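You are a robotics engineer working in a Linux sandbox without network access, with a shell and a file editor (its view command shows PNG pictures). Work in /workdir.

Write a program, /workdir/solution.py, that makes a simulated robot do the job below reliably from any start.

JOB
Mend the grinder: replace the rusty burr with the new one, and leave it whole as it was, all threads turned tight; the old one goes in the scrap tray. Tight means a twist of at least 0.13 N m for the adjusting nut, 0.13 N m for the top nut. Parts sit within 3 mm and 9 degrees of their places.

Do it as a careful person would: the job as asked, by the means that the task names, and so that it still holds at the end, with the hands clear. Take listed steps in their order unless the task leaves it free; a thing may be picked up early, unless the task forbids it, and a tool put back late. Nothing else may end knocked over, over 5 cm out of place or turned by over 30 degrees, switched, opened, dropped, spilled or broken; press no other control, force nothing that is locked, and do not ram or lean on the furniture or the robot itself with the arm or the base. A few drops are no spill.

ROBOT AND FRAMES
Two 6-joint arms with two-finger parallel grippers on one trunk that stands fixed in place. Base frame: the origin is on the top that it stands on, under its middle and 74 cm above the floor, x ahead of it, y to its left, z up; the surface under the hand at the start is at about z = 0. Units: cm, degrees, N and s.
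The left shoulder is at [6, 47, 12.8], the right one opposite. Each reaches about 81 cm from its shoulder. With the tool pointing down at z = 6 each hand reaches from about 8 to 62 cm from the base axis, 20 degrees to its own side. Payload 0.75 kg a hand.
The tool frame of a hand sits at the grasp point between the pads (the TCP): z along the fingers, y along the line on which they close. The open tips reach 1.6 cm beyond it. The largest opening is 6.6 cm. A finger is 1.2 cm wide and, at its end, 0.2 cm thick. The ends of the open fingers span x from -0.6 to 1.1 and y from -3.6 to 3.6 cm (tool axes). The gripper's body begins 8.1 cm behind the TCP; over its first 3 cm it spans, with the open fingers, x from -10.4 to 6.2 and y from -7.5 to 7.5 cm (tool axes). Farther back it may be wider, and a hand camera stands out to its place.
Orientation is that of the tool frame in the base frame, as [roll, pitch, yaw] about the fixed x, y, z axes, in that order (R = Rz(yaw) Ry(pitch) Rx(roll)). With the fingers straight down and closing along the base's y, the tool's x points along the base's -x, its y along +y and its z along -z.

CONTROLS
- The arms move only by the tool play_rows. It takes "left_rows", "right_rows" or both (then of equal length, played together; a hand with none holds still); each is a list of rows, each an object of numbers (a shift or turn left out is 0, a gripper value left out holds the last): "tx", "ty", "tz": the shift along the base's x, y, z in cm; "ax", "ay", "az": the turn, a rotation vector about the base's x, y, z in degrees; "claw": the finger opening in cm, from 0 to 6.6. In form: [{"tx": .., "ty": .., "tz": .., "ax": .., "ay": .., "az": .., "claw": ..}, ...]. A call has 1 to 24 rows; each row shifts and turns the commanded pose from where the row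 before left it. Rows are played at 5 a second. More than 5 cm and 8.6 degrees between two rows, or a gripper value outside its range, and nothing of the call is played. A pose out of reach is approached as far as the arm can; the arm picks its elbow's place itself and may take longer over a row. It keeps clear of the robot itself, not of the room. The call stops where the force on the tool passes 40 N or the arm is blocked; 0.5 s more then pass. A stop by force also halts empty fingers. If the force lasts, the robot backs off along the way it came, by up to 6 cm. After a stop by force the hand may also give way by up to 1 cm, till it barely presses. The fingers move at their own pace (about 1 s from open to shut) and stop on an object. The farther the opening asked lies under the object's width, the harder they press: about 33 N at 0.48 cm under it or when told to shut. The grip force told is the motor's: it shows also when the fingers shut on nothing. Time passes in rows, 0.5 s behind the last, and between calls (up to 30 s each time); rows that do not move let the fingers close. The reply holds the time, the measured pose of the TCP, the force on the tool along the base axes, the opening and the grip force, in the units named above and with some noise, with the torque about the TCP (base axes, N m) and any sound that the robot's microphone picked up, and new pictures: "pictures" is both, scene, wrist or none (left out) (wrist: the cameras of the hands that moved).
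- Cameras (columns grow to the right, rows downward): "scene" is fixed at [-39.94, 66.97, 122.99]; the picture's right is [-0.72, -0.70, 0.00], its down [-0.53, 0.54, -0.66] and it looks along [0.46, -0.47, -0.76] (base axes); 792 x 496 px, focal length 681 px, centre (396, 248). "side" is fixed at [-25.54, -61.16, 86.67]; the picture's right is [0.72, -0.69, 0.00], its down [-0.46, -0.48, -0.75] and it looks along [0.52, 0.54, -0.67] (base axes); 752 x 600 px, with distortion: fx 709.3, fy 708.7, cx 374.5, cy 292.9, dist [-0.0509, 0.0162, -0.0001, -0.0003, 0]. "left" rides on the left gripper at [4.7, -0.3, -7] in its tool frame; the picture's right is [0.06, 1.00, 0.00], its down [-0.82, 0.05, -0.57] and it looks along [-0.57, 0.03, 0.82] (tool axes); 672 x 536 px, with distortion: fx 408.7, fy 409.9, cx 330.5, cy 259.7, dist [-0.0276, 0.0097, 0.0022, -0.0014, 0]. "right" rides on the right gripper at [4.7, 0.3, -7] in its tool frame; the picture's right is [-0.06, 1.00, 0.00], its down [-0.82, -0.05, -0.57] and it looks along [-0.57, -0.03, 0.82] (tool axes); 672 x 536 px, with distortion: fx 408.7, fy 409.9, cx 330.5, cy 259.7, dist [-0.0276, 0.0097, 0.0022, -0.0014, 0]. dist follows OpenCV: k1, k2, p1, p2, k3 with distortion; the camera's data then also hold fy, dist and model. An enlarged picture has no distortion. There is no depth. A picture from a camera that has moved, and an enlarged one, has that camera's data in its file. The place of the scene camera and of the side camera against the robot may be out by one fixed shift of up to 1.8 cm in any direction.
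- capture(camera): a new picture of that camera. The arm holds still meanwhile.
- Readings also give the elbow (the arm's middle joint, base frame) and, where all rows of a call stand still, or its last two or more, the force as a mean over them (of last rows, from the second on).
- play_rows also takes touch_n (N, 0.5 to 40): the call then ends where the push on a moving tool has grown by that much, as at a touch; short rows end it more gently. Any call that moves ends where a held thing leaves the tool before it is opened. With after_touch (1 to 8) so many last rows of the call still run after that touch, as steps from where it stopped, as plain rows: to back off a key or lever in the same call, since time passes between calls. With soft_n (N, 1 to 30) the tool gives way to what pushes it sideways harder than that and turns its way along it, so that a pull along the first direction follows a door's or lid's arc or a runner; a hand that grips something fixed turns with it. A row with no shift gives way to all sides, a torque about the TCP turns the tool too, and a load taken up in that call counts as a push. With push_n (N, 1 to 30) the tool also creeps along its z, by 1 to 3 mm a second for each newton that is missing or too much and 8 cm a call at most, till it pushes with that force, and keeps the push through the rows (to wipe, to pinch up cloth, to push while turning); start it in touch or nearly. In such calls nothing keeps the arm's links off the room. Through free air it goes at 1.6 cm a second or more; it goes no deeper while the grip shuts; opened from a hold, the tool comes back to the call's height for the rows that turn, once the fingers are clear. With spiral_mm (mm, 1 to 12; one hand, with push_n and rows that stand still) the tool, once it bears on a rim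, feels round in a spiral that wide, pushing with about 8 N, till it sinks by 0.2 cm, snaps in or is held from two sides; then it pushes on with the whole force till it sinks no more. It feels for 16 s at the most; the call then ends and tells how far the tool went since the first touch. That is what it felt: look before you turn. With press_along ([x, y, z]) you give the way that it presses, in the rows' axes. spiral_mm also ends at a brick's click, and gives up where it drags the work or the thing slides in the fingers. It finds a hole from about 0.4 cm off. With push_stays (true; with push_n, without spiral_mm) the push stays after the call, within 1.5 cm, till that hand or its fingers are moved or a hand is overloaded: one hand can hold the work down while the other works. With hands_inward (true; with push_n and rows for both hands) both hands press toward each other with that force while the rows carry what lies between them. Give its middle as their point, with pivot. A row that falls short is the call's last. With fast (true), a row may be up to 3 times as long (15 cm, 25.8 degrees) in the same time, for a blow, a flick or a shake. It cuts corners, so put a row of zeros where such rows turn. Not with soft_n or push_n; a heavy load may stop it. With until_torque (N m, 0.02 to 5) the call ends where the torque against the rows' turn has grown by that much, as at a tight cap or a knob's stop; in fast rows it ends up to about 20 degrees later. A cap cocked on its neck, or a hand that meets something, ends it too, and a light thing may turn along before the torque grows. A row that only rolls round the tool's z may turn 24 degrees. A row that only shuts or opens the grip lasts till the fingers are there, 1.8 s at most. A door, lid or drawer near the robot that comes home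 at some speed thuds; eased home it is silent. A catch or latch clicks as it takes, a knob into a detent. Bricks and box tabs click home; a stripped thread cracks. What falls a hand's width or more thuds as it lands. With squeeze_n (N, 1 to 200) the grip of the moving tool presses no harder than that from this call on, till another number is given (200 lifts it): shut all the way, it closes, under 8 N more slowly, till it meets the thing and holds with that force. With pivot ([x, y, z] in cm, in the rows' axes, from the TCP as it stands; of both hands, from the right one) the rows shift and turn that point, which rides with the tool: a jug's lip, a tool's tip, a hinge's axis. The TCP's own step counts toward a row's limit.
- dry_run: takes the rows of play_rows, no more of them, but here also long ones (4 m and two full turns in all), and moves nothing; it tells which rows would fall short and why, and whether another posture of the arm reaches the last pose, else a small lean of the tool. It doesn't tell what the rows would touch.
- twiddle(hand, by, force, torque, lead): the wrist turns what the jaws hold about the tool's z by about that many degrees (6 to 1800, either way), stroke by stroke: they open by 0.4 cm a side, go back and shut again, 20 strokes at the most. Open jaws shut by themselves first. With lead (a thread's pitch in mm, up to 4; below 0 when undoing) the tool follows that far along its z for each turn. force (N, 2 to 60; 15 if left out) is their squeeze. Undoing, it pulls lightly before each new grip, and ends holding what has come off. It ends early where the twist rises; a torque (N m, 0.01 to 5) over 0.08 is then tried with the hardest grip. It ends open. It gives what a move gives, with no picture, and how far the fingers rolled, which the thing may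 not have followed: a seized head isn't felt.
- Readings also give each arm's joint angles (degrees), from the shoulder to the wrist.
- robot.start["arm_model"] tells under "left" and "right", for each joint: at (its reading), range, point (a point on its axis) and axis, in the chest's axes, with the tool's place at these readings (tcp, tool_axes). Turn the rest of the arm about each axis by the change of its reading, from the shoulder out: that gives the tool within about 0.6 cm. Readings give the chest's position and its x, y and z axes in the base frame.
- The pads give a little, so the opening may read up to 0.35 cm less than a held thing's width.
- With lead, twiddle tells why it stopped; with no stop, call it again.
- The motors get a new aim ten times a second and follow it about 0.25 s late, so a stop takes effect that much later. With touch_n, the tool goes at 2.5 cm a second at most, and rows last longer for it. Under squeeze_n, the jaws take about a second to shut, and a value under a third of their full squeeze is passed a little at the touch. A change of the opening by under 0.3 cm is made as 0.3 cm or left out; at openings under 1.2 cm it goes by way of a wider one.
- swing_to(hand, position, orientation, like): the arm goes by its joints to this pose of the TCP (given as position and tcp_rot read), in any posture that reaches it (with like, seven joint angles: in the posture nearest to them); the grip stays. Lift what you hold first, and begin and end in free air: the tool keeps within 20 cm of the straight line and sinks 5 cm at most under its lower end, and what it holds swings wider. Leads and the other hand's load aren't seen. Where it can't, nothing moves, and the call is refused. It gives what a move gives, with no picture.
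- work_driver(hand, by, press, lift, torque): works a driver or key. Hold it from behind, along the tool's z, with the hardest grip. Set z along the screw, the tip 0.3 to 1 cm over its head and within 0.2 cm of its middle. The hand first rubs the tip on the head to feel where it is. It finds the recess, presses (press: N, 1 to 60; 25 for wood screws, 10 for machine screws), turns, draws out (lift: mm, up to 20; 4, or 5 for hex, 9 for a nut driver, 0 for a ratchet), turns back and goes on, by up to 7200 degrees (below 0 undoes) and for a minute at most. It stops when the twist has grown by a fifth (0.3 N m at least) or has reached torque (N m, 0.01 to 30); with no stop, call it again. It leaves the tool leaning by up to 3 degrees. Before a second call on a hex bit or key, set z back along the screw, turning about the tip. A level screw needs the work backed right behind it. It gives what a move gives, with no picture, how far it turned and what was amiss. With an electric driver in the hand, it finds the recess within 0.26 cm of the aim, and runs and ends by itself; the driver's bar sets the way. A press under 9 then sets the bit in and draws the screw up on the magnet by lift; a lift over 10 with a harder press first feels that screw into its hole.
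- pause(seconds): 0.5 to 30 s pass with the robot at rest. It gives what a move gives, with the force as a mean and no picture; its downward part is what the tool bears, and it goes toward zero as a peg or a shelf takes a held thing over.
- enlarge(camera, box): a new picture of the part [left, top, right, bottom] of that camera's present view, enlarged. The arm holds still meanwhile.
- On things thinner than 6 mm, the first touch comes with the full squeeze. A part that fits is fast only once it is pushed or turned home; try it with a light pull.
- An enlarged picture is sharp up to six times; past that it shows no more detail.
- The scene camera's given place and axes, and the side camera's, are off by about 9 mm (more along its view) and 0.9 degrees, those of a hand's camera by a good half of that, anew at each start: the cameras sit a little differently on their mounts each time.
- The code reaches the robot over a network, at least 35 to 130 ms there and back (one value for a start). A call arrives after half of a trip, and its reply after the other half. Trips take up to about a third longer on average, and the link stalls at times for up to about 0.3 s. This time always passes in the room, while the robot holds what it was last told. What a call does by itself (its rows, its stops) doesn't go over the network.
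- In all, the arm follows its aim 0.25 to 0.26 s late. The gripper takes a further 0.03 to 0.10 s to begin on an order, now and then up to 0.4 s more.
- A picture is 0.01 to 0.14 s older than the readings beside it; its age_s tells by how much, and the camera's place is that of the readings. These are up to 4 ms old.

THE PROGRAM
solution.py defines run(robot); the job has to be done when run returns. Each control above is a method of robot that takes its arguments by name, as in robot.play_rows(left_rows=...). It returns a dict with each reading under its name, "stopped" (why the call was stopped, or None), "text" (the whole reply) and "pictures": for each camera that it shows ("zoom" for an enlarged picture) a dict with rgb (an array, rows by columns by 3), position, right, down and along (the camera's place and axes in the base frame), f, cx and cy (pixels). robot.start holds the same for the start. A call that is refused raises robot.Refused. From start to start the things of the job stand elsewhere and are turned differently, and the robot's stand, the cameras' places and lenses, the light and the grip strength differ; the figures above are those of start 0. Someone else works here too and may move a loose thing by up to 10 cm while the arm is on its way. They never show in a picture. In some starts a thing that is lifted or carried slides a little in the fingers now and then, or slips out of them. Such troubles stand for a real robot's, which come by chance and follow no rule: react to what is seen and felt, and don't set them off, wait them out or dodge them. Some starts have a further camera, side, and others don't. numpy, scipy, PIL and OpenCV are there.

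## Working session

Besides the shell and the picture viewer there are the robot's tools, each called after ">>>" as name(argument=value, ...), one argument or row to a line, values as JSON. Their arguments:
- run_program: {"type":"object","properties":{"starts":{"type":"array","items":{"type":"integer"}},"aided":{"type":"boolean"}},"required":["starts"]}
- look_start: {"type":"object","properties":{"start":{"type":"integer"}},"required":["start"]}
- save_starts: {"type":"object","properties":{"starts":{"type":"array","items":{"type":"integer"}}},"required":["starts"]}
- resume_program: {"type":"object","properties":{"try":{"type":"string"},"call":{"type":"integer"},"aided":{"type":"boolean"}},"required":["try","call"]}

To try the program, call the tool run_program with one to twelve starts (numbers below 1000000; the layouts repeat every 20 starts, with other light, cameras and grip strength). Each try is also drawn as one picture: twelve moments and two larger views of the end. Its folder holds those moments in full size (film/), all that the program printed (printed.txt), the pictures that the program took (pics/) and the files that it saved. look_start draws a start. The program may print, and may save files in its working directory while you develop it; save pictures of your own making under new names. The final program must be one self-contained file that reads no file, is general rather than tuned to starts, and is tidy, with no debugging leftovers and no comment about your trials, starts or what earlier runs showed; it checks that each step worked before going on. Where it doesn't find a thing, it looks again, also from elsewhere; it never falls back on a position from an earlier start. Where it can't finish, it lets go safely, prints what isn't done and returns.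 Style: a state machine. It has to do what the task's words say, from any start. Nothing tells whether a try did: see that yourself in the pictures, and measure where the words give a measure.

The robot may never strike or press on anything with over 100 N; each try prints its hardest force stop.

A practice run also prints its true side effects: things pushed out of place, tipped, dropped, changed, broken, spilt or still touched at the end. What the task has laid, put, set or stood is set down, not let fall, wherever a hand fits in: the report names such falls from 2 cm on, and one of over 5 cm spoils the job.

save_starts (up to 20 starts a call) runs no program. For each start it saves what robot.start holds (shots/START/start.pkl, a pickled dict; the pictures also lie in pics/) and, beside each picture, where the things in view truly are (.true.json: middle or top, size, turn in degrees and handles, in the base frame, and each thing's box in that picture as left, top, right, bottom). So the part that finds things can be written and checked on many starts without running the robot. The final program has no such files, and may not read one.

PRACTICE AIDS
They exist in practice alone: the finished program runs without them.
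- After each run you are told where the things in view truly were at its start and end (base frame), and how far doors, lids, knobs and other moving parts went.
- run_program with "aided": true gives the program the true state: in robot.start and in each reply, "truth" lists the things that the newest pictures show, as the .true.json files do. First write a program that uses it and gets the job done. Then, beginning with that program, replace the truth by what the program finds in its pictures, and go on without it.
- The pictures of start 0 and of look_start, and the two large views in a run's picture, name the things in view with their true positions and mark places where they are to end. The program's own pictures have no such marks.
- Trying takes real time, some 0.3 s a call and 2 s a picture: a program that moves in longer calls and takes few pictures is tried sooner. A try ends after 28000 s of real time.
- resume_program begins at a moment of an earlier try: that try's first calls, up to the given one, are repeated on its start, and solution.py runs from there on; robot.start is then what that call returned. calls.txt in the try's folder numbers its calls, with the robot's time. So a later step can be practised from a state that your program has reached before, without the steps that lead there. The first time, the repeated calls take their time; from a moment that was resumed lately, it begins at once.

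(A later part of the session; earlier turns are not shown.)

```bash
cd /workdir && cat src/a_geom.py src/b_model.py src/c_vision.py
```

```text
from collections import namedtuple
from contextlib import suppress
from copy import copy
from typing import NamedTuple

import cv2
import numpy as np
from scipy.ndimage import binary_closing, distance_transform_edt, gaussian_filter1d, map_coordinates
from scipy.spatial import cKDTree
from scipy.spatial.transform import Rotation

# ---------------------------------------------------------------- geometry (cm, degrees)

inv = np.linalg.inv
norm = np.linalg.norm


def frame(at=(0, 0, 0), turn=(0, 0, 0)):
    """Rigid transform from a position and a rotation vector."""
    T = np.eye(4)
    T[:3, :3] = Rotation.from_rotvec(np.array(turn, float), degrees=True).as_matrix()
    T[:3, 3] = at
    return T


def upright(x, y, z=0.0, yaw=0.0):
    return frame((x, y, z), (0, 0, yaw))


def apply(T, points):
    return np.asarray(points, float) @ T[:3, :3].T + T[:3, 3]


def turn_of(T):
    return Rotation.from_matrix(T[:3, :3]).as_rotvec(degrees=True)


def twist_of(T):
    return np.r_[T[:3, 3], turn_of(T)]


def yaw_of(T):
    return np.degrees(np.arctan2(T[1, 0], T[0, 0]))


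def tilt_of(T):
    return np.degrees(np.arccos(np.clip(abs(T[2, 2]), 0, 1)))


def wrap(angle, period=360.0):
    return (angle + period / 2) % period - period / 2


def bearing(v):
    return np.degrees(np.arctan2(v[1], v[0]))


def heading(yaw):
    return np.array([np.cos(np.radians(yaw)), np.sin(np.radians(yaw))])


def spread(*sigmas):
    return np.diag(np.square(np.array(sigmas, float)))


def jacobian(function, x):
    here = function(x)
    return np.array([function(x + 1e-3 * d) - here for d in np.eye(len(x))]).T / 1e-3


def shifted(T, by):
    return frame(by) @ T


def raised(T, by):
    return shifted(T, (0, 0, by))


def levelled(T):
    return upright(*T[:3, 3], yaw_of(T))


def lattice(centre, reach, step):
    line = np.arange(-round(reach / step), round(reach / step) + 1) * step
    return np.stack(np.meshgrid(line, line), -1).reshape(-1, 2) + centre


# ---------------------------------------------------------------- shapes

PAINT = dict(table=(175, 163, 130), wood=(115, 70, 38), red=(150, 42, 34), iron=(52, 51, 50), brass=(135, 95, 20),
             blue=(62, 86, 94), steel=(140, 135, 120), rust=(105, 62, 36), green=(62, 98, 58), black=(24, 23, 20))

# A convex piece. Its outline counts with that weight; a crease shows even against its own paint.
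Solid = namedtuple('Solid', 'name paint points weight crease', defaults=(1.0, False))


class Part(NamedTuple):
    """A part of the grinder."""
    shape: list
    seat: float             # the height of its foot on the shaft
    height: float
    width: float            # where it is gripped
    tips: float             # the height of the fingertips on it
    period: int = 0         # the turn after which it fits again; 0 if it fits at any
    pitch: float = 0.0
    thread: float = 0.0     # the length of its thread
    droop: float = 0.0      # how far it tips while it is loose on the shaft
    drag: float = 0.0       # how far the nut above it drags it round
    rolls: tuple = ()       # the angles about its x axis at which it can come to lie after a fall
    handle: tuple = ()      # the point by which it is taken then


def lathe(*profile, at=(0, 0)):
    """Points of a turned shape from (radius, z) pairs."""
    ring = np.array([heading(a) for a in np.arange(0, 360, 5.0)])
    return np.concatenate([np.c_[r * ring + at, np.full(len(ring), z)] for r, z in profile])


def block(*profile, corner=0.0):
    """Points of a square shape from (half width, z) pairs."""
    angles = np.add.outer(np.arange(4) * 90.0, np.linspace(0, 90, 5) if corner else [45.0])
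    return np.array([[*((half - corner) * np.sign(heading(row.mean())) + corner * heading(a)), z]
                     for half, z in profile for row in angles for a in row])


def placed(solids, T):
    return [solid._replace(points=apply(T, solid.points)) for solid in solids]


def radius_of(solids):
    return max(norm(solid.points[:, :2], axis=1).max() for solid in solids)


def fingers(opening):
    shape = np.array([(0.85, 0.2, 1.6), (0.85, -0.012, 1.6), (-0.12, -0.015, 1.6), (2.1, 2.9, -4.6),
                      (-2.95, 0.78, -6.1), (-1, 4, -6.1)]) + (0, opening / 2, 0)
    return [Solid('finger', 'black', shape * (1, side, 1)) for side in (1, -1)]


def burr_shape(paint):
    return [Solid('cone', paint, lathe((1.71, 0), (1.71, 0.3), (1.25, 2.0)), 0.3),
            Solid('neck', paint, lathe((1.25, 2.0), (1.25, 3.6)), 0.5),
            Solid('face', paint, lathe((1.25, 3.6)), 1, True),
            Solid('hole', 'black', block((0.68, 3.6)), 1, True)]


def crank_shape():
    x = np.linspace(1.1, 7.9, 10)
    y = 0.71 * np.sin((x - 1.27) / 7.2 * 2 * np.pi)
    across = [0.56 * heading(90 + np.degrees(np.arctan(slope))) for slope in np.gradient(y, x)]
    cuts = [[(*(p + side * d), z) for side in (-1, 1) for z in (0, 0.33)] for p, d in zip(np.c_[x, y], across)]
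    return [*[Solid('arm', 'iron', np.array(a + b)) for a, b in zip(cuts, cuts[1:])],
            Solid('arm', 'iron', lathe((0.98, 0), (0.98, 0.33), at=(8.5, 0))),
            Solid('hub', 'iron', lathe((1.3, 0), (1.3, 1.4))),
            Solid('hole', 'black', block((0.44, 1.4)), 1, True),
            Solid('stem', 'wood', lathe((0.55, 0.3), (0.65, 1.9), at=(8.5, 0)), 0),
            Solid('knob', 'wood', lathe((0.8, 1.7), (1.27, 2.14), (1.27, 3.28), (0.8, 3.7), at=(8.5, 0)))]


def ring_shape(paint, radius, height, hole):
    return [Solid('wall', paint, lathe((radius, 0), (radius, height)), 0.5),
            Solid('face', paint, lathe((radius, height)), 1, True), hole]


PARTS = {
    'rusty burr': Part(burr_shape('rust'), 8.2, 3.6, 2.5, 2.35, 90, rolls=(98,), handle=(0, 0, 2.9)),
    'burr': Part(burr_shape('steel'), 8.2, 3.6, 2.5, 2.35, 90, rolls=(98,), handle=(0, 0, 2.9)),
    'cover': Part([Solid('dome', 'red', lathe((5, 0.55), (5, 0.79), (3.9, 1.66), (3, 2.2))),
                   Solid('boss', 'red', lathe((1.575, 2.25), (1.575, 3.65)), 0.4, True),
                   Solid('hole', 'steel', lathe((0.655, 3.7)), 1, True)], 10.3, 3.7, 3.15, 2.6),
    'adjusting nut': Part(ring_shape('brass', 2.09, 1.1, Solid('hole', 'brass', lathe((0.66, 1.1)), 1, True)),
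                          14.0, 1.1, 4.2, 0.2, 0, 0.175, 1.1),
    'collar': Part(ring_shape('blue', 1.4, 0.9, Solid('hole', 'black', block((0.44, 0.9)), 1, True)),
                   15.1, 0.9, 2.8, 0.22, 90),
    'crank': Part(crank_shape(), 16.0, 1.4, 2.6, 0.3, 360, droop=5.5, drag=4.5,
                  rolls=(90, -90), handle=(8.5, 0, 2.7)),
    'top nut': Part([Solid('hole', 'black', lathe((0.35, -0.01)), 1, True),
                     Solid('cap', 'brass', lathe((1.25, 0), (1.25, 1.28), (0.98, 1.76), (0.45, 1.99)))],
                    17.4, 2.0, 2.5, 0.3, 0, 0.1, 0.6, rolls=(90, 180), handle=(0, 0, 0.8))}
UPPER_PARTS = ['cover', 'adjusting nut', 'collar', 'crank', 'top nut']
TRAY = [Solid('tray', 'green', block((5.2, 0), (5.5, 1.6), (5.5, 2.2), corner=1.2))]
THINGS = {**PARTS, 'tray': Part(TRAY, 0, 2.2, 11, 0, 90)}
TRAY_FLOOR = 0.4
CLEAR = 19.1        # a part whose foot is this high is off the shaft
BODY = [Solid('foot', 'wood', block((6.69, 0.1), (6.69, 1.05), corner=0.25)),
        Solid('box', 'wood', block((5.75, 0.9), (5.75, 6.6)), 0),
        Solid('plate', 'wood', block((6.36, 6.85), (6.36, 7.34), corner=0.25)),
        Solid('throat', 'iron', lathe((3, 7.4), (4.8, 10)), 0),
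        Solid('hopper', 'iron', lathe((5, 10), (5, 10.8))),
        Solid('bowl', 'black', lathe((4.635, 10.8)), 1, True)]
TRUNK = [Solid('trunk', 'iron', lathe((radius, top), at=(x, 0))) for x, radius, top in
         ((0, 5, 5), (0, 3.2, 13), (-1, 2, 60))]


def grounded(solids, pose):
    """The pose, raised or lowered till the solids touch the table."""
    return raised(pose, -min(solid.points[:, 2].min() for solid in placed(solids, pose)))


def rolled(name, roll):
    """The pose of a thing that lies on the table, rolled over by that angle."""
    thing = THINGS[name]
    return grounded(thing.shape, frame(turn=(roll, 0, 0)) @ upright(0, 0, -thing.height / 2)) if roll else np.eye(4)


def shape_of(name, roll=0):
    """The solids of a thing that lies like that, lowest first."""
    return sorted(placed(THINGS[name].shape, rolled(name, roll)), key=lambda solid: solid.points[:, 2].max().round(3))


def shaft_above(z):
    """What shows of the shaft over that height."""
    sections = [('big square', block, 0.6, 8.6, 11.6, 0), ('thread', lathe, 0.6, 11.8, 14.85, 1),
                ('square', block, 0.4, 15.0, 17.27, 0.5), ('tip', lathe, 0.3, 17.4, 18.5, 1)]
    return [Solid(name, 'steel', form((half, max(low, z)), (half, high)), weight)
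            for name, form, half, low, high, weight in sections if high > z + 0.1]


def grinder_shape(stack, unsure=None):
    """The grinder with parts at these heights on its shaft. Only what is sure to be in place counts for its outline."""
    solids, top = list(BODY), 0
    for name, height in stack.items():
        for solid in placed(PARTS[name].shape, upright(0, 0, height)):
            loose = name == unsure or solid.name in ('arm', 'knob', 'cone')
            solids += [] if solid.name == 'hole' else [solid._replace(weight=0 if loose else solid.weight)]
        top = height + PARTS[name].height
    return solids + shaft_above(top)


def columns(solids):
    """The room that solids take up on the table, as points with the height of their tops."""
    points = []
    for solid in solids:
        rim = cv2.convexHull(solid.points[:, :2].astype(np.float32))
        grid = lattice(rim[:, 0].mean(0), np.ptp(rim[:, 0], axis=0).max() / 2, 0.8)
        inside = [point for point in grid if cv2.pointPolygonTest(rim, point.tolist(), False) > 0]
        points += [(*point, solid.points[:, 2].max()) for point in [*rim[::3, 0], *inside]]
    return np.array(points)


# ---------------------------------------------------------------- outline tracking

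def log_colour(rgb):
    """Brightness and two hue channels; shading and colour cast only add to them."""
    r, g, b = np.moveaxis(np.log(np.asarray(rgb, np.float32) + 10), -1, 0)
    return np.stack([(r + g + b) / 4, 1.6 * (r - g), 1.1 * (g - b)], -1)


class View:
    """An undistorted picture with its pinhole camera and the camera's pose as read."""

    def __init__(self, picture):
        rgb = np.ascontiguousarray(picture['rgb'])
        self.size = np.array(rgb.shape[1::-1])
        self.f = picture['f']
        self.centre = np.array([picture['cx'], picture['cy']]) - 0.5
        if 'dist' in picture:
            ideal = np.array([[self.f, 0, self.centre[0]], [0, self.f, self.centre[1]], [0, 0, 1]])
            real = ideal.copy()
            real[1, 1] = picture['fy']
            maps = cv2.initUndistortRectifyMap(real, np.array(picture['dist'], float), None, ideal,
                                               rgb.shape[1::-1], cv2.CV_32FC1)
            rgb = cv2.remap(rgb, *maps, cv2.INTER_CUBIC, borderMode=cv2.BORDER_REPLICATE)
        self.rgb = rgb.astype(np.float32)
        u, _, v = np.linalg.svd(np.c_[picture['right'], picture['down'], picture['along']])
        self.read = np.eye(4)
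        self.read[:3, :3] = u @ v
        self.read[:3, 3] = picture['position']
        self.levels = {}

    def project(self, points):
        """Pixels of points given in the camera's frame."""
        return self.f * points[..., :2] / np.maximum(points[..., 2:], 0.3) + self.centre

    def inside(self, pixels, margin=0):
        return np.all((pixels >= margin) & (pixels <= self.size - 1 - margin), -1)

    def sample(self, pixels):
        p = pixels.astype(np.float32)
        return cv2.remap(self.rgb, p[..., 0], p[..., 1], cv2.INTER_LINEAR, borderMode=cv2.BORDER_REPLICATE)

    def on_level(self, camera, pixels, z):
        """Where the rays through the pixels meet the level z, for that camera pose."""
        p = np.asarray(pixels, float)
        rays = np.concatenate([(p - self.centre) / self.f, np.ones_like(p[..., :1])], -1) @ camera[:3, :3].T
        return camera[:3, 3] + rays * (z - camera[2, 3]) / np.minimum(rays[..., 2:], -1e-3)

    def reduced(self, scale):
        """The colours at that scale, and how much of an edge there is across each of eight directions."""
        if scale not in self.levels:
            small = cv2.resize(self.rgb, None, fx=scale, fy=scale, interpolation=cv2.INTER_AREA)
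            colour = cv2.GaussianBlur(log_colour(small).astype(np.float32), (0, 0), 0.9)
            down, right = np.gradient(colour, axis=(0, 1))
            total = np.hypot(norm(down, axis=2), norm(right, axis=2)) + 1e-6
            slopes = [norm(c * right + s * down, axis=2) for c, s in map(heading, np.arange(8) * 22.5)]
            edges = [cv2.dilate(d / (d + 0.02) * (d / total) ** 6, np.ones((2, 2))) for d in slopes]
            self.levels = {scale: (colour, np.array(edges, np.float32))}
        return self.levels[scale]


class Outline:
    """Points on the visible outlines of bodies, each given as (solids, pose in the camera), back to front."""

    def __init__(self, view, bodies, traced=None, spacing=5.0):
        solids = [(b, s) for b, (model, _) in enumerate(bodies) for s in model]
        layers = np.zeros(view.size[::-1], np.uint8)
        samples = []
        for k, (b, solid) in enumerate(solids):
            seen = apply(bodies[b][1], solid.points)
            pixels = view.project(seen)
            hull = cv2.convexHull(pixels.astype(np.float32), returnPoints=False)[:, 0]
            cv2.fillConvexPoly(layers, np.round(pixels[hull] * 8).astype(np.int32), k + 1, shift=3)
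            if not solid.weight or (traced is not None and b not in traced):
                continue
            after = np.roll(hull, -1)
            along = pixels[after] - pixels[hull]
            length = norm(along, axis=1) + 1e-9
            ends = np.cumsum(length)
            arc = np.arange(spacing / 2, ends[-1], spacing)
            e = np.searchsorted(ends, arc)
            i, j, t = hull[e], after[e], 1 - (ends[e] - arc) / length[e]
            at = pixels[i] + t[:, None] * along[e]
            t = t * seen[i, 2] / (t * seen[i, 2] + (1 - t) * seen[j, 2])
            points = solid.points[i] + t[:, None] * (solid.points[j] - solid.points[i])
            normal = np.c_[along[e, 1], -along[e, 0]] / length[e, None]
            samples.append(np.c_[np.full(len(e), k), points, at, normal, i, j, t][view.inside(at, 5)])
        rows = np.concatenate(samples) if samples else np.zeros((0, 11))
        own, at, normal = rows[:, 0].astype(int) + 1, rows[:, 4:6], rows[:, 6:8]

        def layer(offset):
            p = np.clip(np.round(at + offset * normal).astype(int), 0, view.size - 1)
            return layers[p[:, 1], p[:, 0]]

        paints = log_colour([PAINT['table']] + [PAINT[s.paint] for _, s in solids])
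        step = paints[layer(2.5)] - paints[own]
        crease = np.array([False] + [s.crease for _, s in solids])[own]
        keep = (layer(-1.5) <= own) & (layer(-3.5) <= own) & (layer(2.5) < own) & (layer(4) < own)
        keep &= crease | (norm(step, axis=1) > 0.05)
        own, rows = own[keep] - 1, rows[keep]
        self.view, self.layers, self.solids, self.rows = view, layers, solids, rows
        self.points, self.pixels, self.normal, self.step = rows[:, 1:4], rows[:, 4:6], rows[:, 6:8], step[keep]
        self.body = np.array([b for b, _ in solids])[own]
        self.weight = np.array([s.weight for _, s in solids], float)[own]
        self.paint = np.array([s.paint for _, s in solids])[own]

    def search(self, reach):
        """Offset along its normal of the likeliest colour edge for each point, and the edge's quality (0 to 1)."""
        count = len(self.pixels)
        if not count:
            return np.zeros(0), np.zeros(0)
        offsets = np.arange(-reach - 3, reach + 3.01, 0.5)
        line = self.pixels[:, None] + offsets[None, :, None] * self.normal[:, None]
        tangent = self.normal[:, None, ::-1] * [1, -1]
        profile = np.mean([self.view.sample(line + s * tangent) for s in (-2, -1, 0, 1, 2)], 0)
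        slope = gaussian_filter1d(profile, 1.8, axis=1, order=1) * 2
        change = gaussian_filter1d(log_colour(profile), 1.8, axis=1, order=1) * 2
        strength = norm(change, axis=2)
        size = norm(self.step, axis=1)
        agree = np.einsum('nkc,nc->nk', change, self.step) / (strength * size[:, None] + 1e-6)
        trust = np.clip(size / 0.7, 0, 1)[:, None]
        strength *= 1 - trust + trust * np.clip(0.25 + agree, 0, 1)
        strength *= self.view.inside(line, 1)
        score = np.sqrt(strength) * np.exp(-0.5 * (offsets / (1.2 * reach)) ** 2)
        peak = np.zeros(score.shape, bool)
        peak[:, 6:-6] = (strength[:, 6:-6] >= strength[:, 5:-7]) & (strength[:, 6:-6] > strength[:, 7:-5])
        best = np.clip(np.argmax(score * peak, 1), 6, len(offsets) - 7)
        n = np.arange(count)
        quality = np.clip((strength[n, best] - 0.012) / 0.04, 0, 1) * peak[n, best]
        window = best[:, None] + np.arange(-4, 5)
        ridge = np.einsum('nkc,nc->nk', slope[n[:, None], window], slope[n, best])
        top = 1 + np.argmax(ridge[:, 1:-1], 1)
        a, b, c = (ridge[n, top + d] for d in (-1, 0, 1))
        fine = np.clip(0.5 * (a - c) / np.minimum(a - 2 * b + c, -1e-6), -1, 1)
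        return offsets[best + top - 4] + 0.5 * fine, quality


class Fit:
    """A body's pose in the camera, fitted to edges about a guess with that covariance in the body's axes."""

    def __init__(self, view, solids, guess, covariance, reach, behind=(), before=()):
        prior = inv(covariance)
        self.view, self.pose, self.support = view, guess, 0.0
        self.outline, self.hit = None, np.zeros(0, bool)
        self.information = np.zeros((6, 6))
        state = np.zeros(6)
        reaches = [reach]
        while reaches[-1] > 3:
            reaches.append(max(3, reaches[-1] * 0.6))
        for reach in reaches + [2.5]:
            outline = Outline(view, [*behind, (solids, self.pose), *before], traced=[len(behind)])
            if len(outline.pixels) < 8:
                return
            offset, quality = outline.search(reach)
            target = outline.pixels + offset[:, None] * outline.normal

            def misfit(x):
                seen = view.project(apply(guess @ frame(x[:3], x[3:]), outline.points))
                return np.sum((seen - target) * outline.normal, 1)

            slopes = jacobian(misfit, state)
            noise = max(1.5, reach / 2)
            for scale in np.array([0.6, 0.4, 0.3, 0.25, 0.2]) * reach:
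                miss = misfit(state)
                weight = outline.weight * quality / (1 + (miss / scale) ** 2) / noise ** 2
                information = slopes.T @ (weight[:, None] * slopes)
                state = state - np.linalg.solve(information + prior, slopes.T @ (weight * miss) + prior @ state)
            self.pose = guess @ frame(state[:3], state[3:])
        self.outline, self.information = outline, information
        self.hit = (np.abs(misfit(state)) < 1.0 + view.f / 1000) & (quality > 0.2)
        self.support = float(np.average(self.hit, weights=outline.weight))


def likeness(colour, paint):
    """From 0 for the table's colour to 1 for the paint's."""
    away, off = (norm((colour - log_colour(PAINT[name])) * (0.5, 1, 1), axis=-1) for name in ('table', paint))
    return away / (away + off + 0.05)


def sweep(view, camera, solids, centre, reach, yaws, before=()):
    """The likeliest upright poses for the solids within reach of the centre, best first, from a grid search."""
    to_camera, size = inv(camera), radius_of(solids)
    middle = (0, 0, np.mean([solid.points[:, 2].mean() for solid in solids]))
    covered = Outline(view, before, traced=[]).layers > 0 if before else np.zeros(view.size[::-1], bool)
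    tile = reach / (2 * int(reach / (0.4 * abs(camera[2, 3] - centre[2] - middle[2])) + 0.5) + 1)
    tiles = []
    for anchor in lattice(centre[:2], reach - tile, 2 * tile):
        seen = apply(to_camera, np.r_[anchor, centre[2]] + middle)
        if 3 < seen[2] < 65 and view.inside(view.project(seen), -10):
            tiles.append((2.0 ** -max(0, int(np.log2(size / 30 * view.f / seen[2]))), seen[2], anchor))
    found = []
    for scale, depth, anchor in sorted(tiles, key=lambda t: t[0]):
        colour, edges = view.reduced(scale)
        step = 2 * depth / (view.f * scale)
        shifts = lattice((0, 0), tile, step)
        for yaw in yaws:
            pose = upright(*anchor, centre[2], yaw)
            outline = Outline(view, [(solids, to_camera @ pose)], spacing=3 / scale)
            if len(outline.pixels) < 12:
                continue
            pixels = view.project(apply(to_camera @ pose, outline.points) + (shifts @ to_camera[:3, :2].T)[:, None])
            column, row = np.moveaxis(np.clip(pixels, 0, view.size - 1).astype(int), -1, 0)
            weight = outline.weight * (view.inside(pixels) & ~covered[row, column])
            limit = np.array(colour.shape[1::-1]) - 1
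            on, within = (np.clip((pixels + 0.5) * scale - d * outline.normal, 0, limit).astype(int) for d in (0, 2))
            direction = np.round(np.degrees(np.arctan2(*outline.normal.T[::-1])) / 22.5).astype(int) % 8
            score = edges[direction, on[..., 1], on[..., 0]]
            for paint in np.unique(outline.paint):
                own = outline.paint == paint
                score[:, own] += likeness(colour[within[:, own, 1], within[:, own, 0]], paint)
            score = (score * weight).sum(1) / np.maximum(weight.sum(1), 0.6 * outline.weight.sum())
            found.append((score.max(), shifted(pose, (*shifts[score.argmax()], 0))))
    poses = []
    for _, pose in sorted(found, key=lambda f: -f[0]):
        if all(norm(apply(pose, (size, 0, 0)) - apply(other, (size, 0, 0))) > size / 3 for other in poses):
            poses.append(pose)
    return poses


def red_patches(view, camera, level):
    """The area and the middle of each red patch, taken to lie on that level."""
    colour = log_colour(cv2.GaussianBlur(view.rgb, (0, 0), 1.5))
    mask = (colour[..., 1] / 1.6 - colour[..., 2] / 1.1 > 0.3).astype(np.uint8)
    count, labels = cv2.connectedComponents(cv2.morphologyEx(mask, cv2.MORPH_OPEN, np.ones((3, 3))))
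    patches = []
    for label in range(1, count):
        hull = cv2.convexHull(np.argwhere(labels == label)[:, ::-1].astype(np.float32))[:, 0]
        patch = cv2.moments(view.on_level(camera, hull, level)[:, :2].astype(np.float32))
        patches += [(patch['m00'], np.array([patch['m10'], patch['m01']]) / patch['m00'])] if patch['m00'] > 1 else []
    return patches


def best(fits, least=8):
    """The best supported of the fits that rest on enough outline points, or None."""
    return max((fit for fit in fits if len(fit.hit) >= least), key=lambda fit: fit.support, default=None)


def sound(fit, support):
    return fit is not None and fit.support >= support
```

```bash
cd /workdir && cat src/d_arm.py src/e_calib.py
```

```text
# ---------------------------------------------------------------- an arm

JOINTS = [0, 1, 3, 4, 5, 6]
BAND = np.array([0.2, 0.6, 0.3, 0.3, 0.25, 0.25])       # how far a joint trails its aim before it moves
LEAVE = np.array([0.03, 0.05, 0.05, 0.5, 0.4, 0.4])     # joint errors not worth chasing
PADS = np.array([0.25, 0, 1.1])                         # where the fingertips bear on a part, in the tool's frame
TIPS = 1.6                                              # how far the fingertips reach beyond the TCP
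TRAVEL = 26.0                                           # height of the TCP on its way from place to place


class Trouble(Exception):
    """A step did not go as it should."""


def pointing_down(at, yaw, lean=0.0):
    """Tool pose with the camera looking toward the yaw; a lean swings the fingertips that way."""
    return upright(*at, yaw) @ frame(turn=(0, 180 - lean, 0))


def facing(tool):
    return bearing(-tool[:2, 0])


def crosswise(hold):
    """Whether a part that is held like that lies across the fingers."""
    return hold[2, 2] > -0.8


def row_of(step):
    return dict(zip(('tx', 'ty', 'tz', 'ax', 'ay', 'az'), step.tolist()))


class Arm:
    """Moves one arm in true coordinates, allowing for its joints' offsets and friction."""

    def __init__(self, robot, side):
        self.robot, self.side = robot, side
        model, chest = robot.start['arm_model'][side], np.array(robot.start['chest position'], float)
        chest = np.round(chest, 1)
        axes = np.array(model['axis'], float)[JOINTS]
        self.axes = axes / norm(axes, axis=1)[:, None]
        self.points = np.array(model['point'], float)[JOINTS] + chest
        self.zero = np.array(model['at'], float)[JOINTS]
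        self.limits = np.array(model['range'], float)[JOINTS]
        self.shoulder = self.points[1]
        u, _, v = np.linalg.svd(np.array(model['tool_axes'], float).T)
        self.tip = np.eye(4)
        self.tip[:3, :3], self.tip[:3, 3] = u @ v, model['tcp'] + chest
        self.upper, self.fore, self.length = norm(np.diff([*self.points[[1, 2, 4]], self.tip[:3, 3]], axis=0), axis=1)
        self.handed = np.sign(self.axes[5, 2])
        self.offsets, self.sag = np.zeros(6), np.zeros(6)
        self.hold = None
        self.note(robot.start)
        self.aim = self.solve(pointing_down(self.read[:3, 3], 0), self.q)
        self.lens = View(robot.start['pictures'][side])
        self.mount = inv(self.read) @ self.lens.read

    def forward(self, q, slopes=False):
        T, lines = np.eye(4), []
        for axis, point, angle in zip(self.axes, self.points, q - self.zero):
            lines.append((apply(T, point), T[:3, :3] @ axis))
            T = T @ frame(point, axis * angle) @ frame(-point)
        T = T @ self.tip
        if slopes:
            return T, np.array([np.r_[np.radians(np.cross(a, T[:3, 3] - p)), a] for p, a in lines]).T
        return T

    def solve(self, T, q, free=slice(0, 6), rounds=30):
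        """Joint angles for the tool pose; with three joints free, for its working point alone."""
        q = np.array(q, float)
        point = self.point if free.stop == 3 else np.zeros(3)
        for _ in range(rounds):
            now, slopes = self.forward(q, True)
            miss = np.r_[apply(T, point) - apply(now, point), turn_of(T @ inv(now))][free]
            if norm(miss) < 1e-3:
                break
            slopes = slopes[free, free]
            step = slopes.T @ np.linalg.solve(slopes @ slopes.T + 1e-5 * np.eye(len(miss)), miss)
            q[free] += step * min(1, 20 / np.abs(step).max())
        return q

    def note(self, reply):
        """Takes over the readings of a reply."""
        side = self.side
        self.read = frame(reply[side + '_position'])
        self.read[:3, :3] = Rotation.from_euler('xyz', reply[side + '_tcp_rot'], degrees=True).as_matrix()
        self.q = self.solve(self.read, np.array(reply[side + '_joint angles'])[JOINTS], rounds=2)
        self.force = np.array(reply[side + '_wrist_force'])
        self.twist = -np.dot(reply[side + '_moment'], self.read[:3, 2])
        self.opening = reply[side + '_opening']
        self.reply = reply
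        return reply

    @property
    def pose(self):
        return self.forward(self.q + self.offsets)

    @property
    def camera(self):
        return self.pose @ self.mount

    @property
    def point(self):
        """The point of the tool that has to be in the right place: the foot of what it holds, else its pads."""
        return PADS if self.hold is None else self.hold[:3, 3]

    @property
    def roll(self):
        """How far the wrist is rolled anticlockwise from the middle of its range."""
        return self.handed * self.q[5]

    def outward(self, at):
        return bearing(np.asarray(at)[:2] - self.shoulder[:2])

    def attitude(self, tool):
        """The tool's lean (a rotation vector) and roll, reckoned from the arm's own plane."""
        own = upright(0, 0, 0, -self.outward(tool[:3, 3])) @ tool
        axis = np.cross((0, 0, -1), own[:3, 2])
        lean = axis * tilt_of(own) / max(norm(axis), 1e-9)
        return np.r_[lean[:2], facing(frame(turn=-lean) @ own)]

    def posed(self, at, attitude):
        lean = frame(turn=(*attitude[:2], 0))
        return upright(*at, self.outward(at)) @ lean @ pointing_down((0, 0, 0), attitude[2])

    def wrist(self, tool):
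        return apply(tool, (0, 0, -self.length))

    def spare(self, tool):
        """How much farther the arm could stretch from this pose."""
        return self.upper + self.fore - norm(self.wrist(tool) - self.shoulder)

    def reaches(self, tool):
        near = norm((self.wrist(tool) - self.shoulder)[:2]) < 18
        return tool[2, 2] < -0.6 and self.spare(tool) > 1.2 and abs(self.attitude(tool)[2]) < 162 and not near

    def eased(self, tool):
        """The pose, leaning outward as far as it takes to reach it."""
        attitude = self.attitude(tool)
        while self.spare(tool) < 1.0 and attitude[1] > -70:
            attitude[1] -= 0.5
            tool = self.posed(tool[:3, 3], attitude)
        return tool

    def balls(self, tool, opening):
        """The forearm and the hand as balls: x, y, z and radius."""
        half = opening / 2
        hand = np.array([(0.3, half + 0.3, 1, 0.7), (0.2, half + 1, -1.5, 1.5), (-0.5, half + 2, -4.5, 2.5),
                         (0, 4.5, -10.5, 3.2), (3.8, 1.5, -9, 2.6), (-7.5, 2, -10.8, 3), (0, 1, -15, 5)])
        hand = np.r_[hand, hand * (1, -1, 1, 1)]
        wrist = self.wrist(tool)
        span = wrist - self.shoulder
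        rise = np.arcsin(span[2] / norm(span)) + np.arccos(min(norm(span) / (self.upper + self.fore), 1))
        elbow = self.shoulder + self.upper * np.r_[np.cos(rise) * heading(bearing(span)), np.sin(rise)]
        forearm = np.c_[np.linspace(wrist, elbow, 7), np.full(7, 3.8)]
        return np.r_[np.c_[apply(tool, hand[:, :3]), hand[:, 3]], forearm]

    @property
    def slack(self):
        """Where in its friction band each joint is aimed."""
        return np.clip(self.aim - self.q - self.sag, -BAND, BAND)

    def rows(self, postures):
        """The rows that take the command from the present aim through these postures."""
        aim, rows = self.aim, []
        for posture in postures:
            before, after = self.forward(aim), self.forward(posture + self.sag)
            turn = 23.9 if np.allclose(aim[:5], (posture + self.sag)[:5]) else 8.4
            step = np.r_[after[:3, 3] - before[:3, 3], turn_of(after @ inv(before))]
            parts = int(max(norm(step[:3]) / 4.5, norm(step[3:]) / turn)) + 1
            rows += [row_of(step / parts)] * parts
            aim = posture + self.sag
        return rows

    def play(self, postures, free=True, **options):
        """Aims the joints at these angles in turn, over and above their sag, which moves in free air reveal."""
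        start, rows = self.q, self.rows(postures)
        self.aim = postures[-1] + self.sag
        for first in range(0, len(rows), 24):
            reply = self.note(self.robot.play_rows(**{self.side + '_rows': rows[first:first + 24]}, **options))
            if reply['stopped'] or 'out of reach' in reply['text']:
                raise Trouble(f'the {self.side} arm did not get through ({reply["stopped"] or "out of reach"})')
        if free:
            moved = self.q - start
            slack = np.where(np.abs(moved) > 2 * BAND, 0.5 * (self.slack + BAND * np.sign(moved)), self.slack)
            self.sag = np.clip(self.aim - self.q - slack, -2, 2)
            self.aim = self.q + slack + self.sag

    def anchor(self):
        """Gives the arm its present pose as an outright command, so that its aim is known exactly."""
        self.sag = np.zeros(6)
        self.aim = self.q
        angles = Rotation.from_matrix(self.read[:3, :3]).as_euler('xyz', degrees=True)
        with suppress(self.robot.Refused):
            self.note(self.robot.swing_to(hand=self.side, position=self.read[:3, 3].tolist(),
                                          orientation=angles.tolist(), like=self.reply[self.side + '_joint angles']))

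    def path(self, start, target, pace, turn):
        """Poses along a straight line; the wrist rolls the way that its limits allow."""
        start, end = (np.r_[T[:3, 3], self.attitude(T)] for T in (start, self.eased(target)))
        change = end - start
        count = int(max(norm(change[:3]) / pace, norm(change[3:5]) * 1.4 / turn, abs(change[5]) / turn)) + 1
        return [self.eased(self.posed(point[:3], point[3:])) for point in np.linspace(start, end, count + 1)[1:]]

    def route(self, target):
        """Up to the travelling height, across, and down to the target."""
        here = self.pose
        if norm((here - target)[:2, 3]) < 1 and abs(wrap(facing(here) - facing(target))) < 15:
            return [target]
        height = max(TRAVEL, target[2, 3])
        return [raised(T, height - T[2, 3]) for T in (here, target) if T[2, 3] < height - 1] + [target]

    def allows(self, target):
        """Whether the robot would let the hand travel to the target."""
        poses = [self.pose]
        for corner in self.route(target):
            poses += self.path(poses[-1], corner, 25, 60)
        steps = [np.r_[(b - a)[:3, 3], turn_of(b @ inv(a))] for a, b in zip(poses, poses[1:])]
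        return 'fall short' not in self.robot.dry_run(**{self.side + '_rows': [row_of(s) for s in steps]})['text']

    def glide(self, target, pace=3.0):
        """A straight move of that many cm a row."""
        q, slack, postures = self.q + self.offsets, self.slack, []
        for pose in self.path(self.pose, target, pace, 7):
            following = self.solve(pose, q)
            slack = np.clip(slack + 5 * (following - q), -BAND, BAND)
            q = following
            postures.append(q - self.offsets + slack)
        self.play(postures)

    def travel(self, target):
        for corner in self.route(target):
            self.glide(corner)

    def nudge(self, target, free=True):
        """A short move in which each joint is first taken across its friction band."""
        now, target = self.q + self.offsets, self.eased(target)
        goal = self.solve(target, now)
        goal[3:] = np.where(np.abs(goal - now) < LEAVE, now, goal)[3:]
        step = self.solve(target, goal, slice(0, 3)) - now
        moving = np.abs(step) > np.minimum(LEAVE, 0.05)
        self.play([self.q + np.where(moving, BAND * np.sign(step), 0.5 * self.slack) + moving * step], free)

    def miss(self, target):
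        """How far the tool is from the target: sideways, in height, and turned."""
        pose, target = self.pose, self.eased(target)
        shift = apply(pose, self.point) - apply(target, self.point)
        return np.array([norm(shift[:2]), abs(shift[2]), norm(turn_of(inv(pose) @ target))])

    def settle(self, target, sideways, height=0.15, free=True):
        """Nudges the tool to the target, asking a little less with every try."""
        for attempt in range(14):
            if np.all(self.miss(target) < np.array([sideways, height, 0.9]) * (1 + max(0, attempt - 5) / 6)):
                return
            self.nudge(target, free)
        if np.any(self.miss(target) > (0.3 + sideways, 0.3 + height, 3)):
            raise Trouble(f'the {self.side} hand does not come to its place')

    def creep(self, target, step, firm=np.inf):
        """Straight up or down in short corrected steps. False where the push against the tool grows that firm."""
        rise = (apply(target, self.point) - apply(self.pose, self.point))[2]
        count = int(abs(rise) / step) + 1
        pushes = [0.0]
        for left in range(count - 1, -1, -1):
            self.nudge(raised(target, -rise * left / count), free=False)
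            push = -np.sign(rise) * self.force[2]
            if push > max(np.median(pushes), 0) + firm:
                return False
            pushes.append(push)
        return True

    def relax(self):
        """Stops pushing on whatever the tool touches."""
        self.play([self.q], free=False)

    def spin(self, by, sink=0.0, **options):
        """Turns the hand anticlockwise about its axis while the other joints rest, or sink by so many cm."""
        q = self.solve(raised(self.pose, -sink), self.q + self.offsets) - self.offsets
        roll = np.eye(6)[5] * self.handed * (by + BAND[5] * np.sign(by))
        self.play([q + roll * t for t in np.linspace(0, 1, int(abs(by) / 23) + 2)], free=False, **options)

    def spin_on(self, by):
        """Turns the hand a little farther and leaves the aim of the other joints as it is."""
        self.play([self.aim - self.sag + np.eye(6)[5] * self.handed * by], free=False)

    def steady_twist(self):
        """The mean of several readings of the twist."""
        twists = [self.twist]
        for _ in range(3):
            self.note(self.robot.pause(seconds=0.5))
            twists.append(self.twist)
        return np.mean(twists)

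    def grip(self, opening):
        self.note(self.robot.play_rows(**{self.side + '_rows': [{'claw': float(min(opening, 6.6))}]}))

    def grips(self, width):
        return abs(self.opening + 0.1 - width) < 0.3 and self.reply[self.side + '_grip_force'] > 8

    def look(self, box=None):
        if box is None:
            return View(self.robot.capture(camera=self.side)['pictures'][self.side])
        return View(self.robot.enlarge(camera=self.side, box=[int(b) for b in box])['pictures']['zoom'])

    def hand(self):
        """The fingers as a body in the hand's camera."""
        return fingers(self.opening), inv(self.mount)


# ---------------------------------------------------------------- calibration

class Calibration:
    """Kalman filter over both arms' joint offsets and camera mounts and the grinder's place."""

    def __init__(self, arms):
        self.arms = arms
        self.mounts = [arm.mount for arm in arms]
        self.state = np.zeros(27)
        self.covariance = spread(*[1.2, 1.5, 2, 3, 2.5, 4, 0.05, 0.05, 0.06, 0.15, 0.15, 0.15] * 2, 2, 2, 10)
        self.postures = [arm.q for arm in arms]

    @property
    def grinder(self):
        return upright(*self.state[24:26], 0, self.state[26])

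    def place_grinder(self, pose, sigma):
        self.state[24:] = *pose[:2, 3], yaw_of(pose)
        self.covariance[24:], self.covariance[:, 24:] = 0, 0
        self.loosen(sigma, 4 * sigma)

    def loosen(self, shift, turn):
        """The grinder may have been moved by about that much."""
        self.covariance[24:, 24:] += spread(shift, shift, turn)

    def set_mount(self, arm, mount):
        self.mounts[self.arms.index(arm)] = arm.mount = mount

    def camera(self, arm, state):
        k = self.arms.index(arm)
        own = state[12 * k:12 * k + 12]
        return arm.forward(arm.q + own[:6]) @ self.mounts[k] @ frame(own[6:9], own[9:])

    def expected(self, arm, state):
        return inv(self.camera(arm, state)) @ upright(*state[24:26], 0, state[26])

    def predict(self, arm):
        """The grinder's pose in the arm's camera, and its covariance."""
        k = self.arms.index(arm)
        travel = np.minimum(np.abs(arm.q - self.postures[k]) / 30, 1)
        self.covariance[12 * k:12 * k + 6, 12 * k:12 * k + 6] += np.diag(0.03 ** 2 + 0.08 ** 2 * travel)
        self.postures[k] = arm.q
        pose = self.expected(arm, self.state)
        slopes = jacobian(lambda x: twist_of(inv(pose) @ self.expected(arm, x)), self.state)
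        return pose, slopes @ self.covariance @ slopes.T

    def update(self, arm, fit):
        weight = inv(np.eye(6) + fit.information @ spread(0.01, 0.01, 0.02, 0.05, 0.05, 0.1)) @ fit.information
        prior, state = inv(self.covariance), self.state.copy()

        def misfit(x):
            return twist_of(inv(fit.pose) @ self.expected(arm, x))

        for _ in range(2):
            slopes = jacobian(misfit, state)
            normal = prior + slopes.T @ weight @ slopes
            state -= np.linalg.solve(normal, prior @ (state - self.state) + slopes.T @ weight @ misfit(state))
        self.state, self.covariance = state, inv(normal)
        for k, each in enumerate(self.arms):
            own = state[12 * k:12 * k + 12]
            each.offsets, each.mount = own[:6], self.mounts[k] @ frame(own[6:9], own[9:])
```

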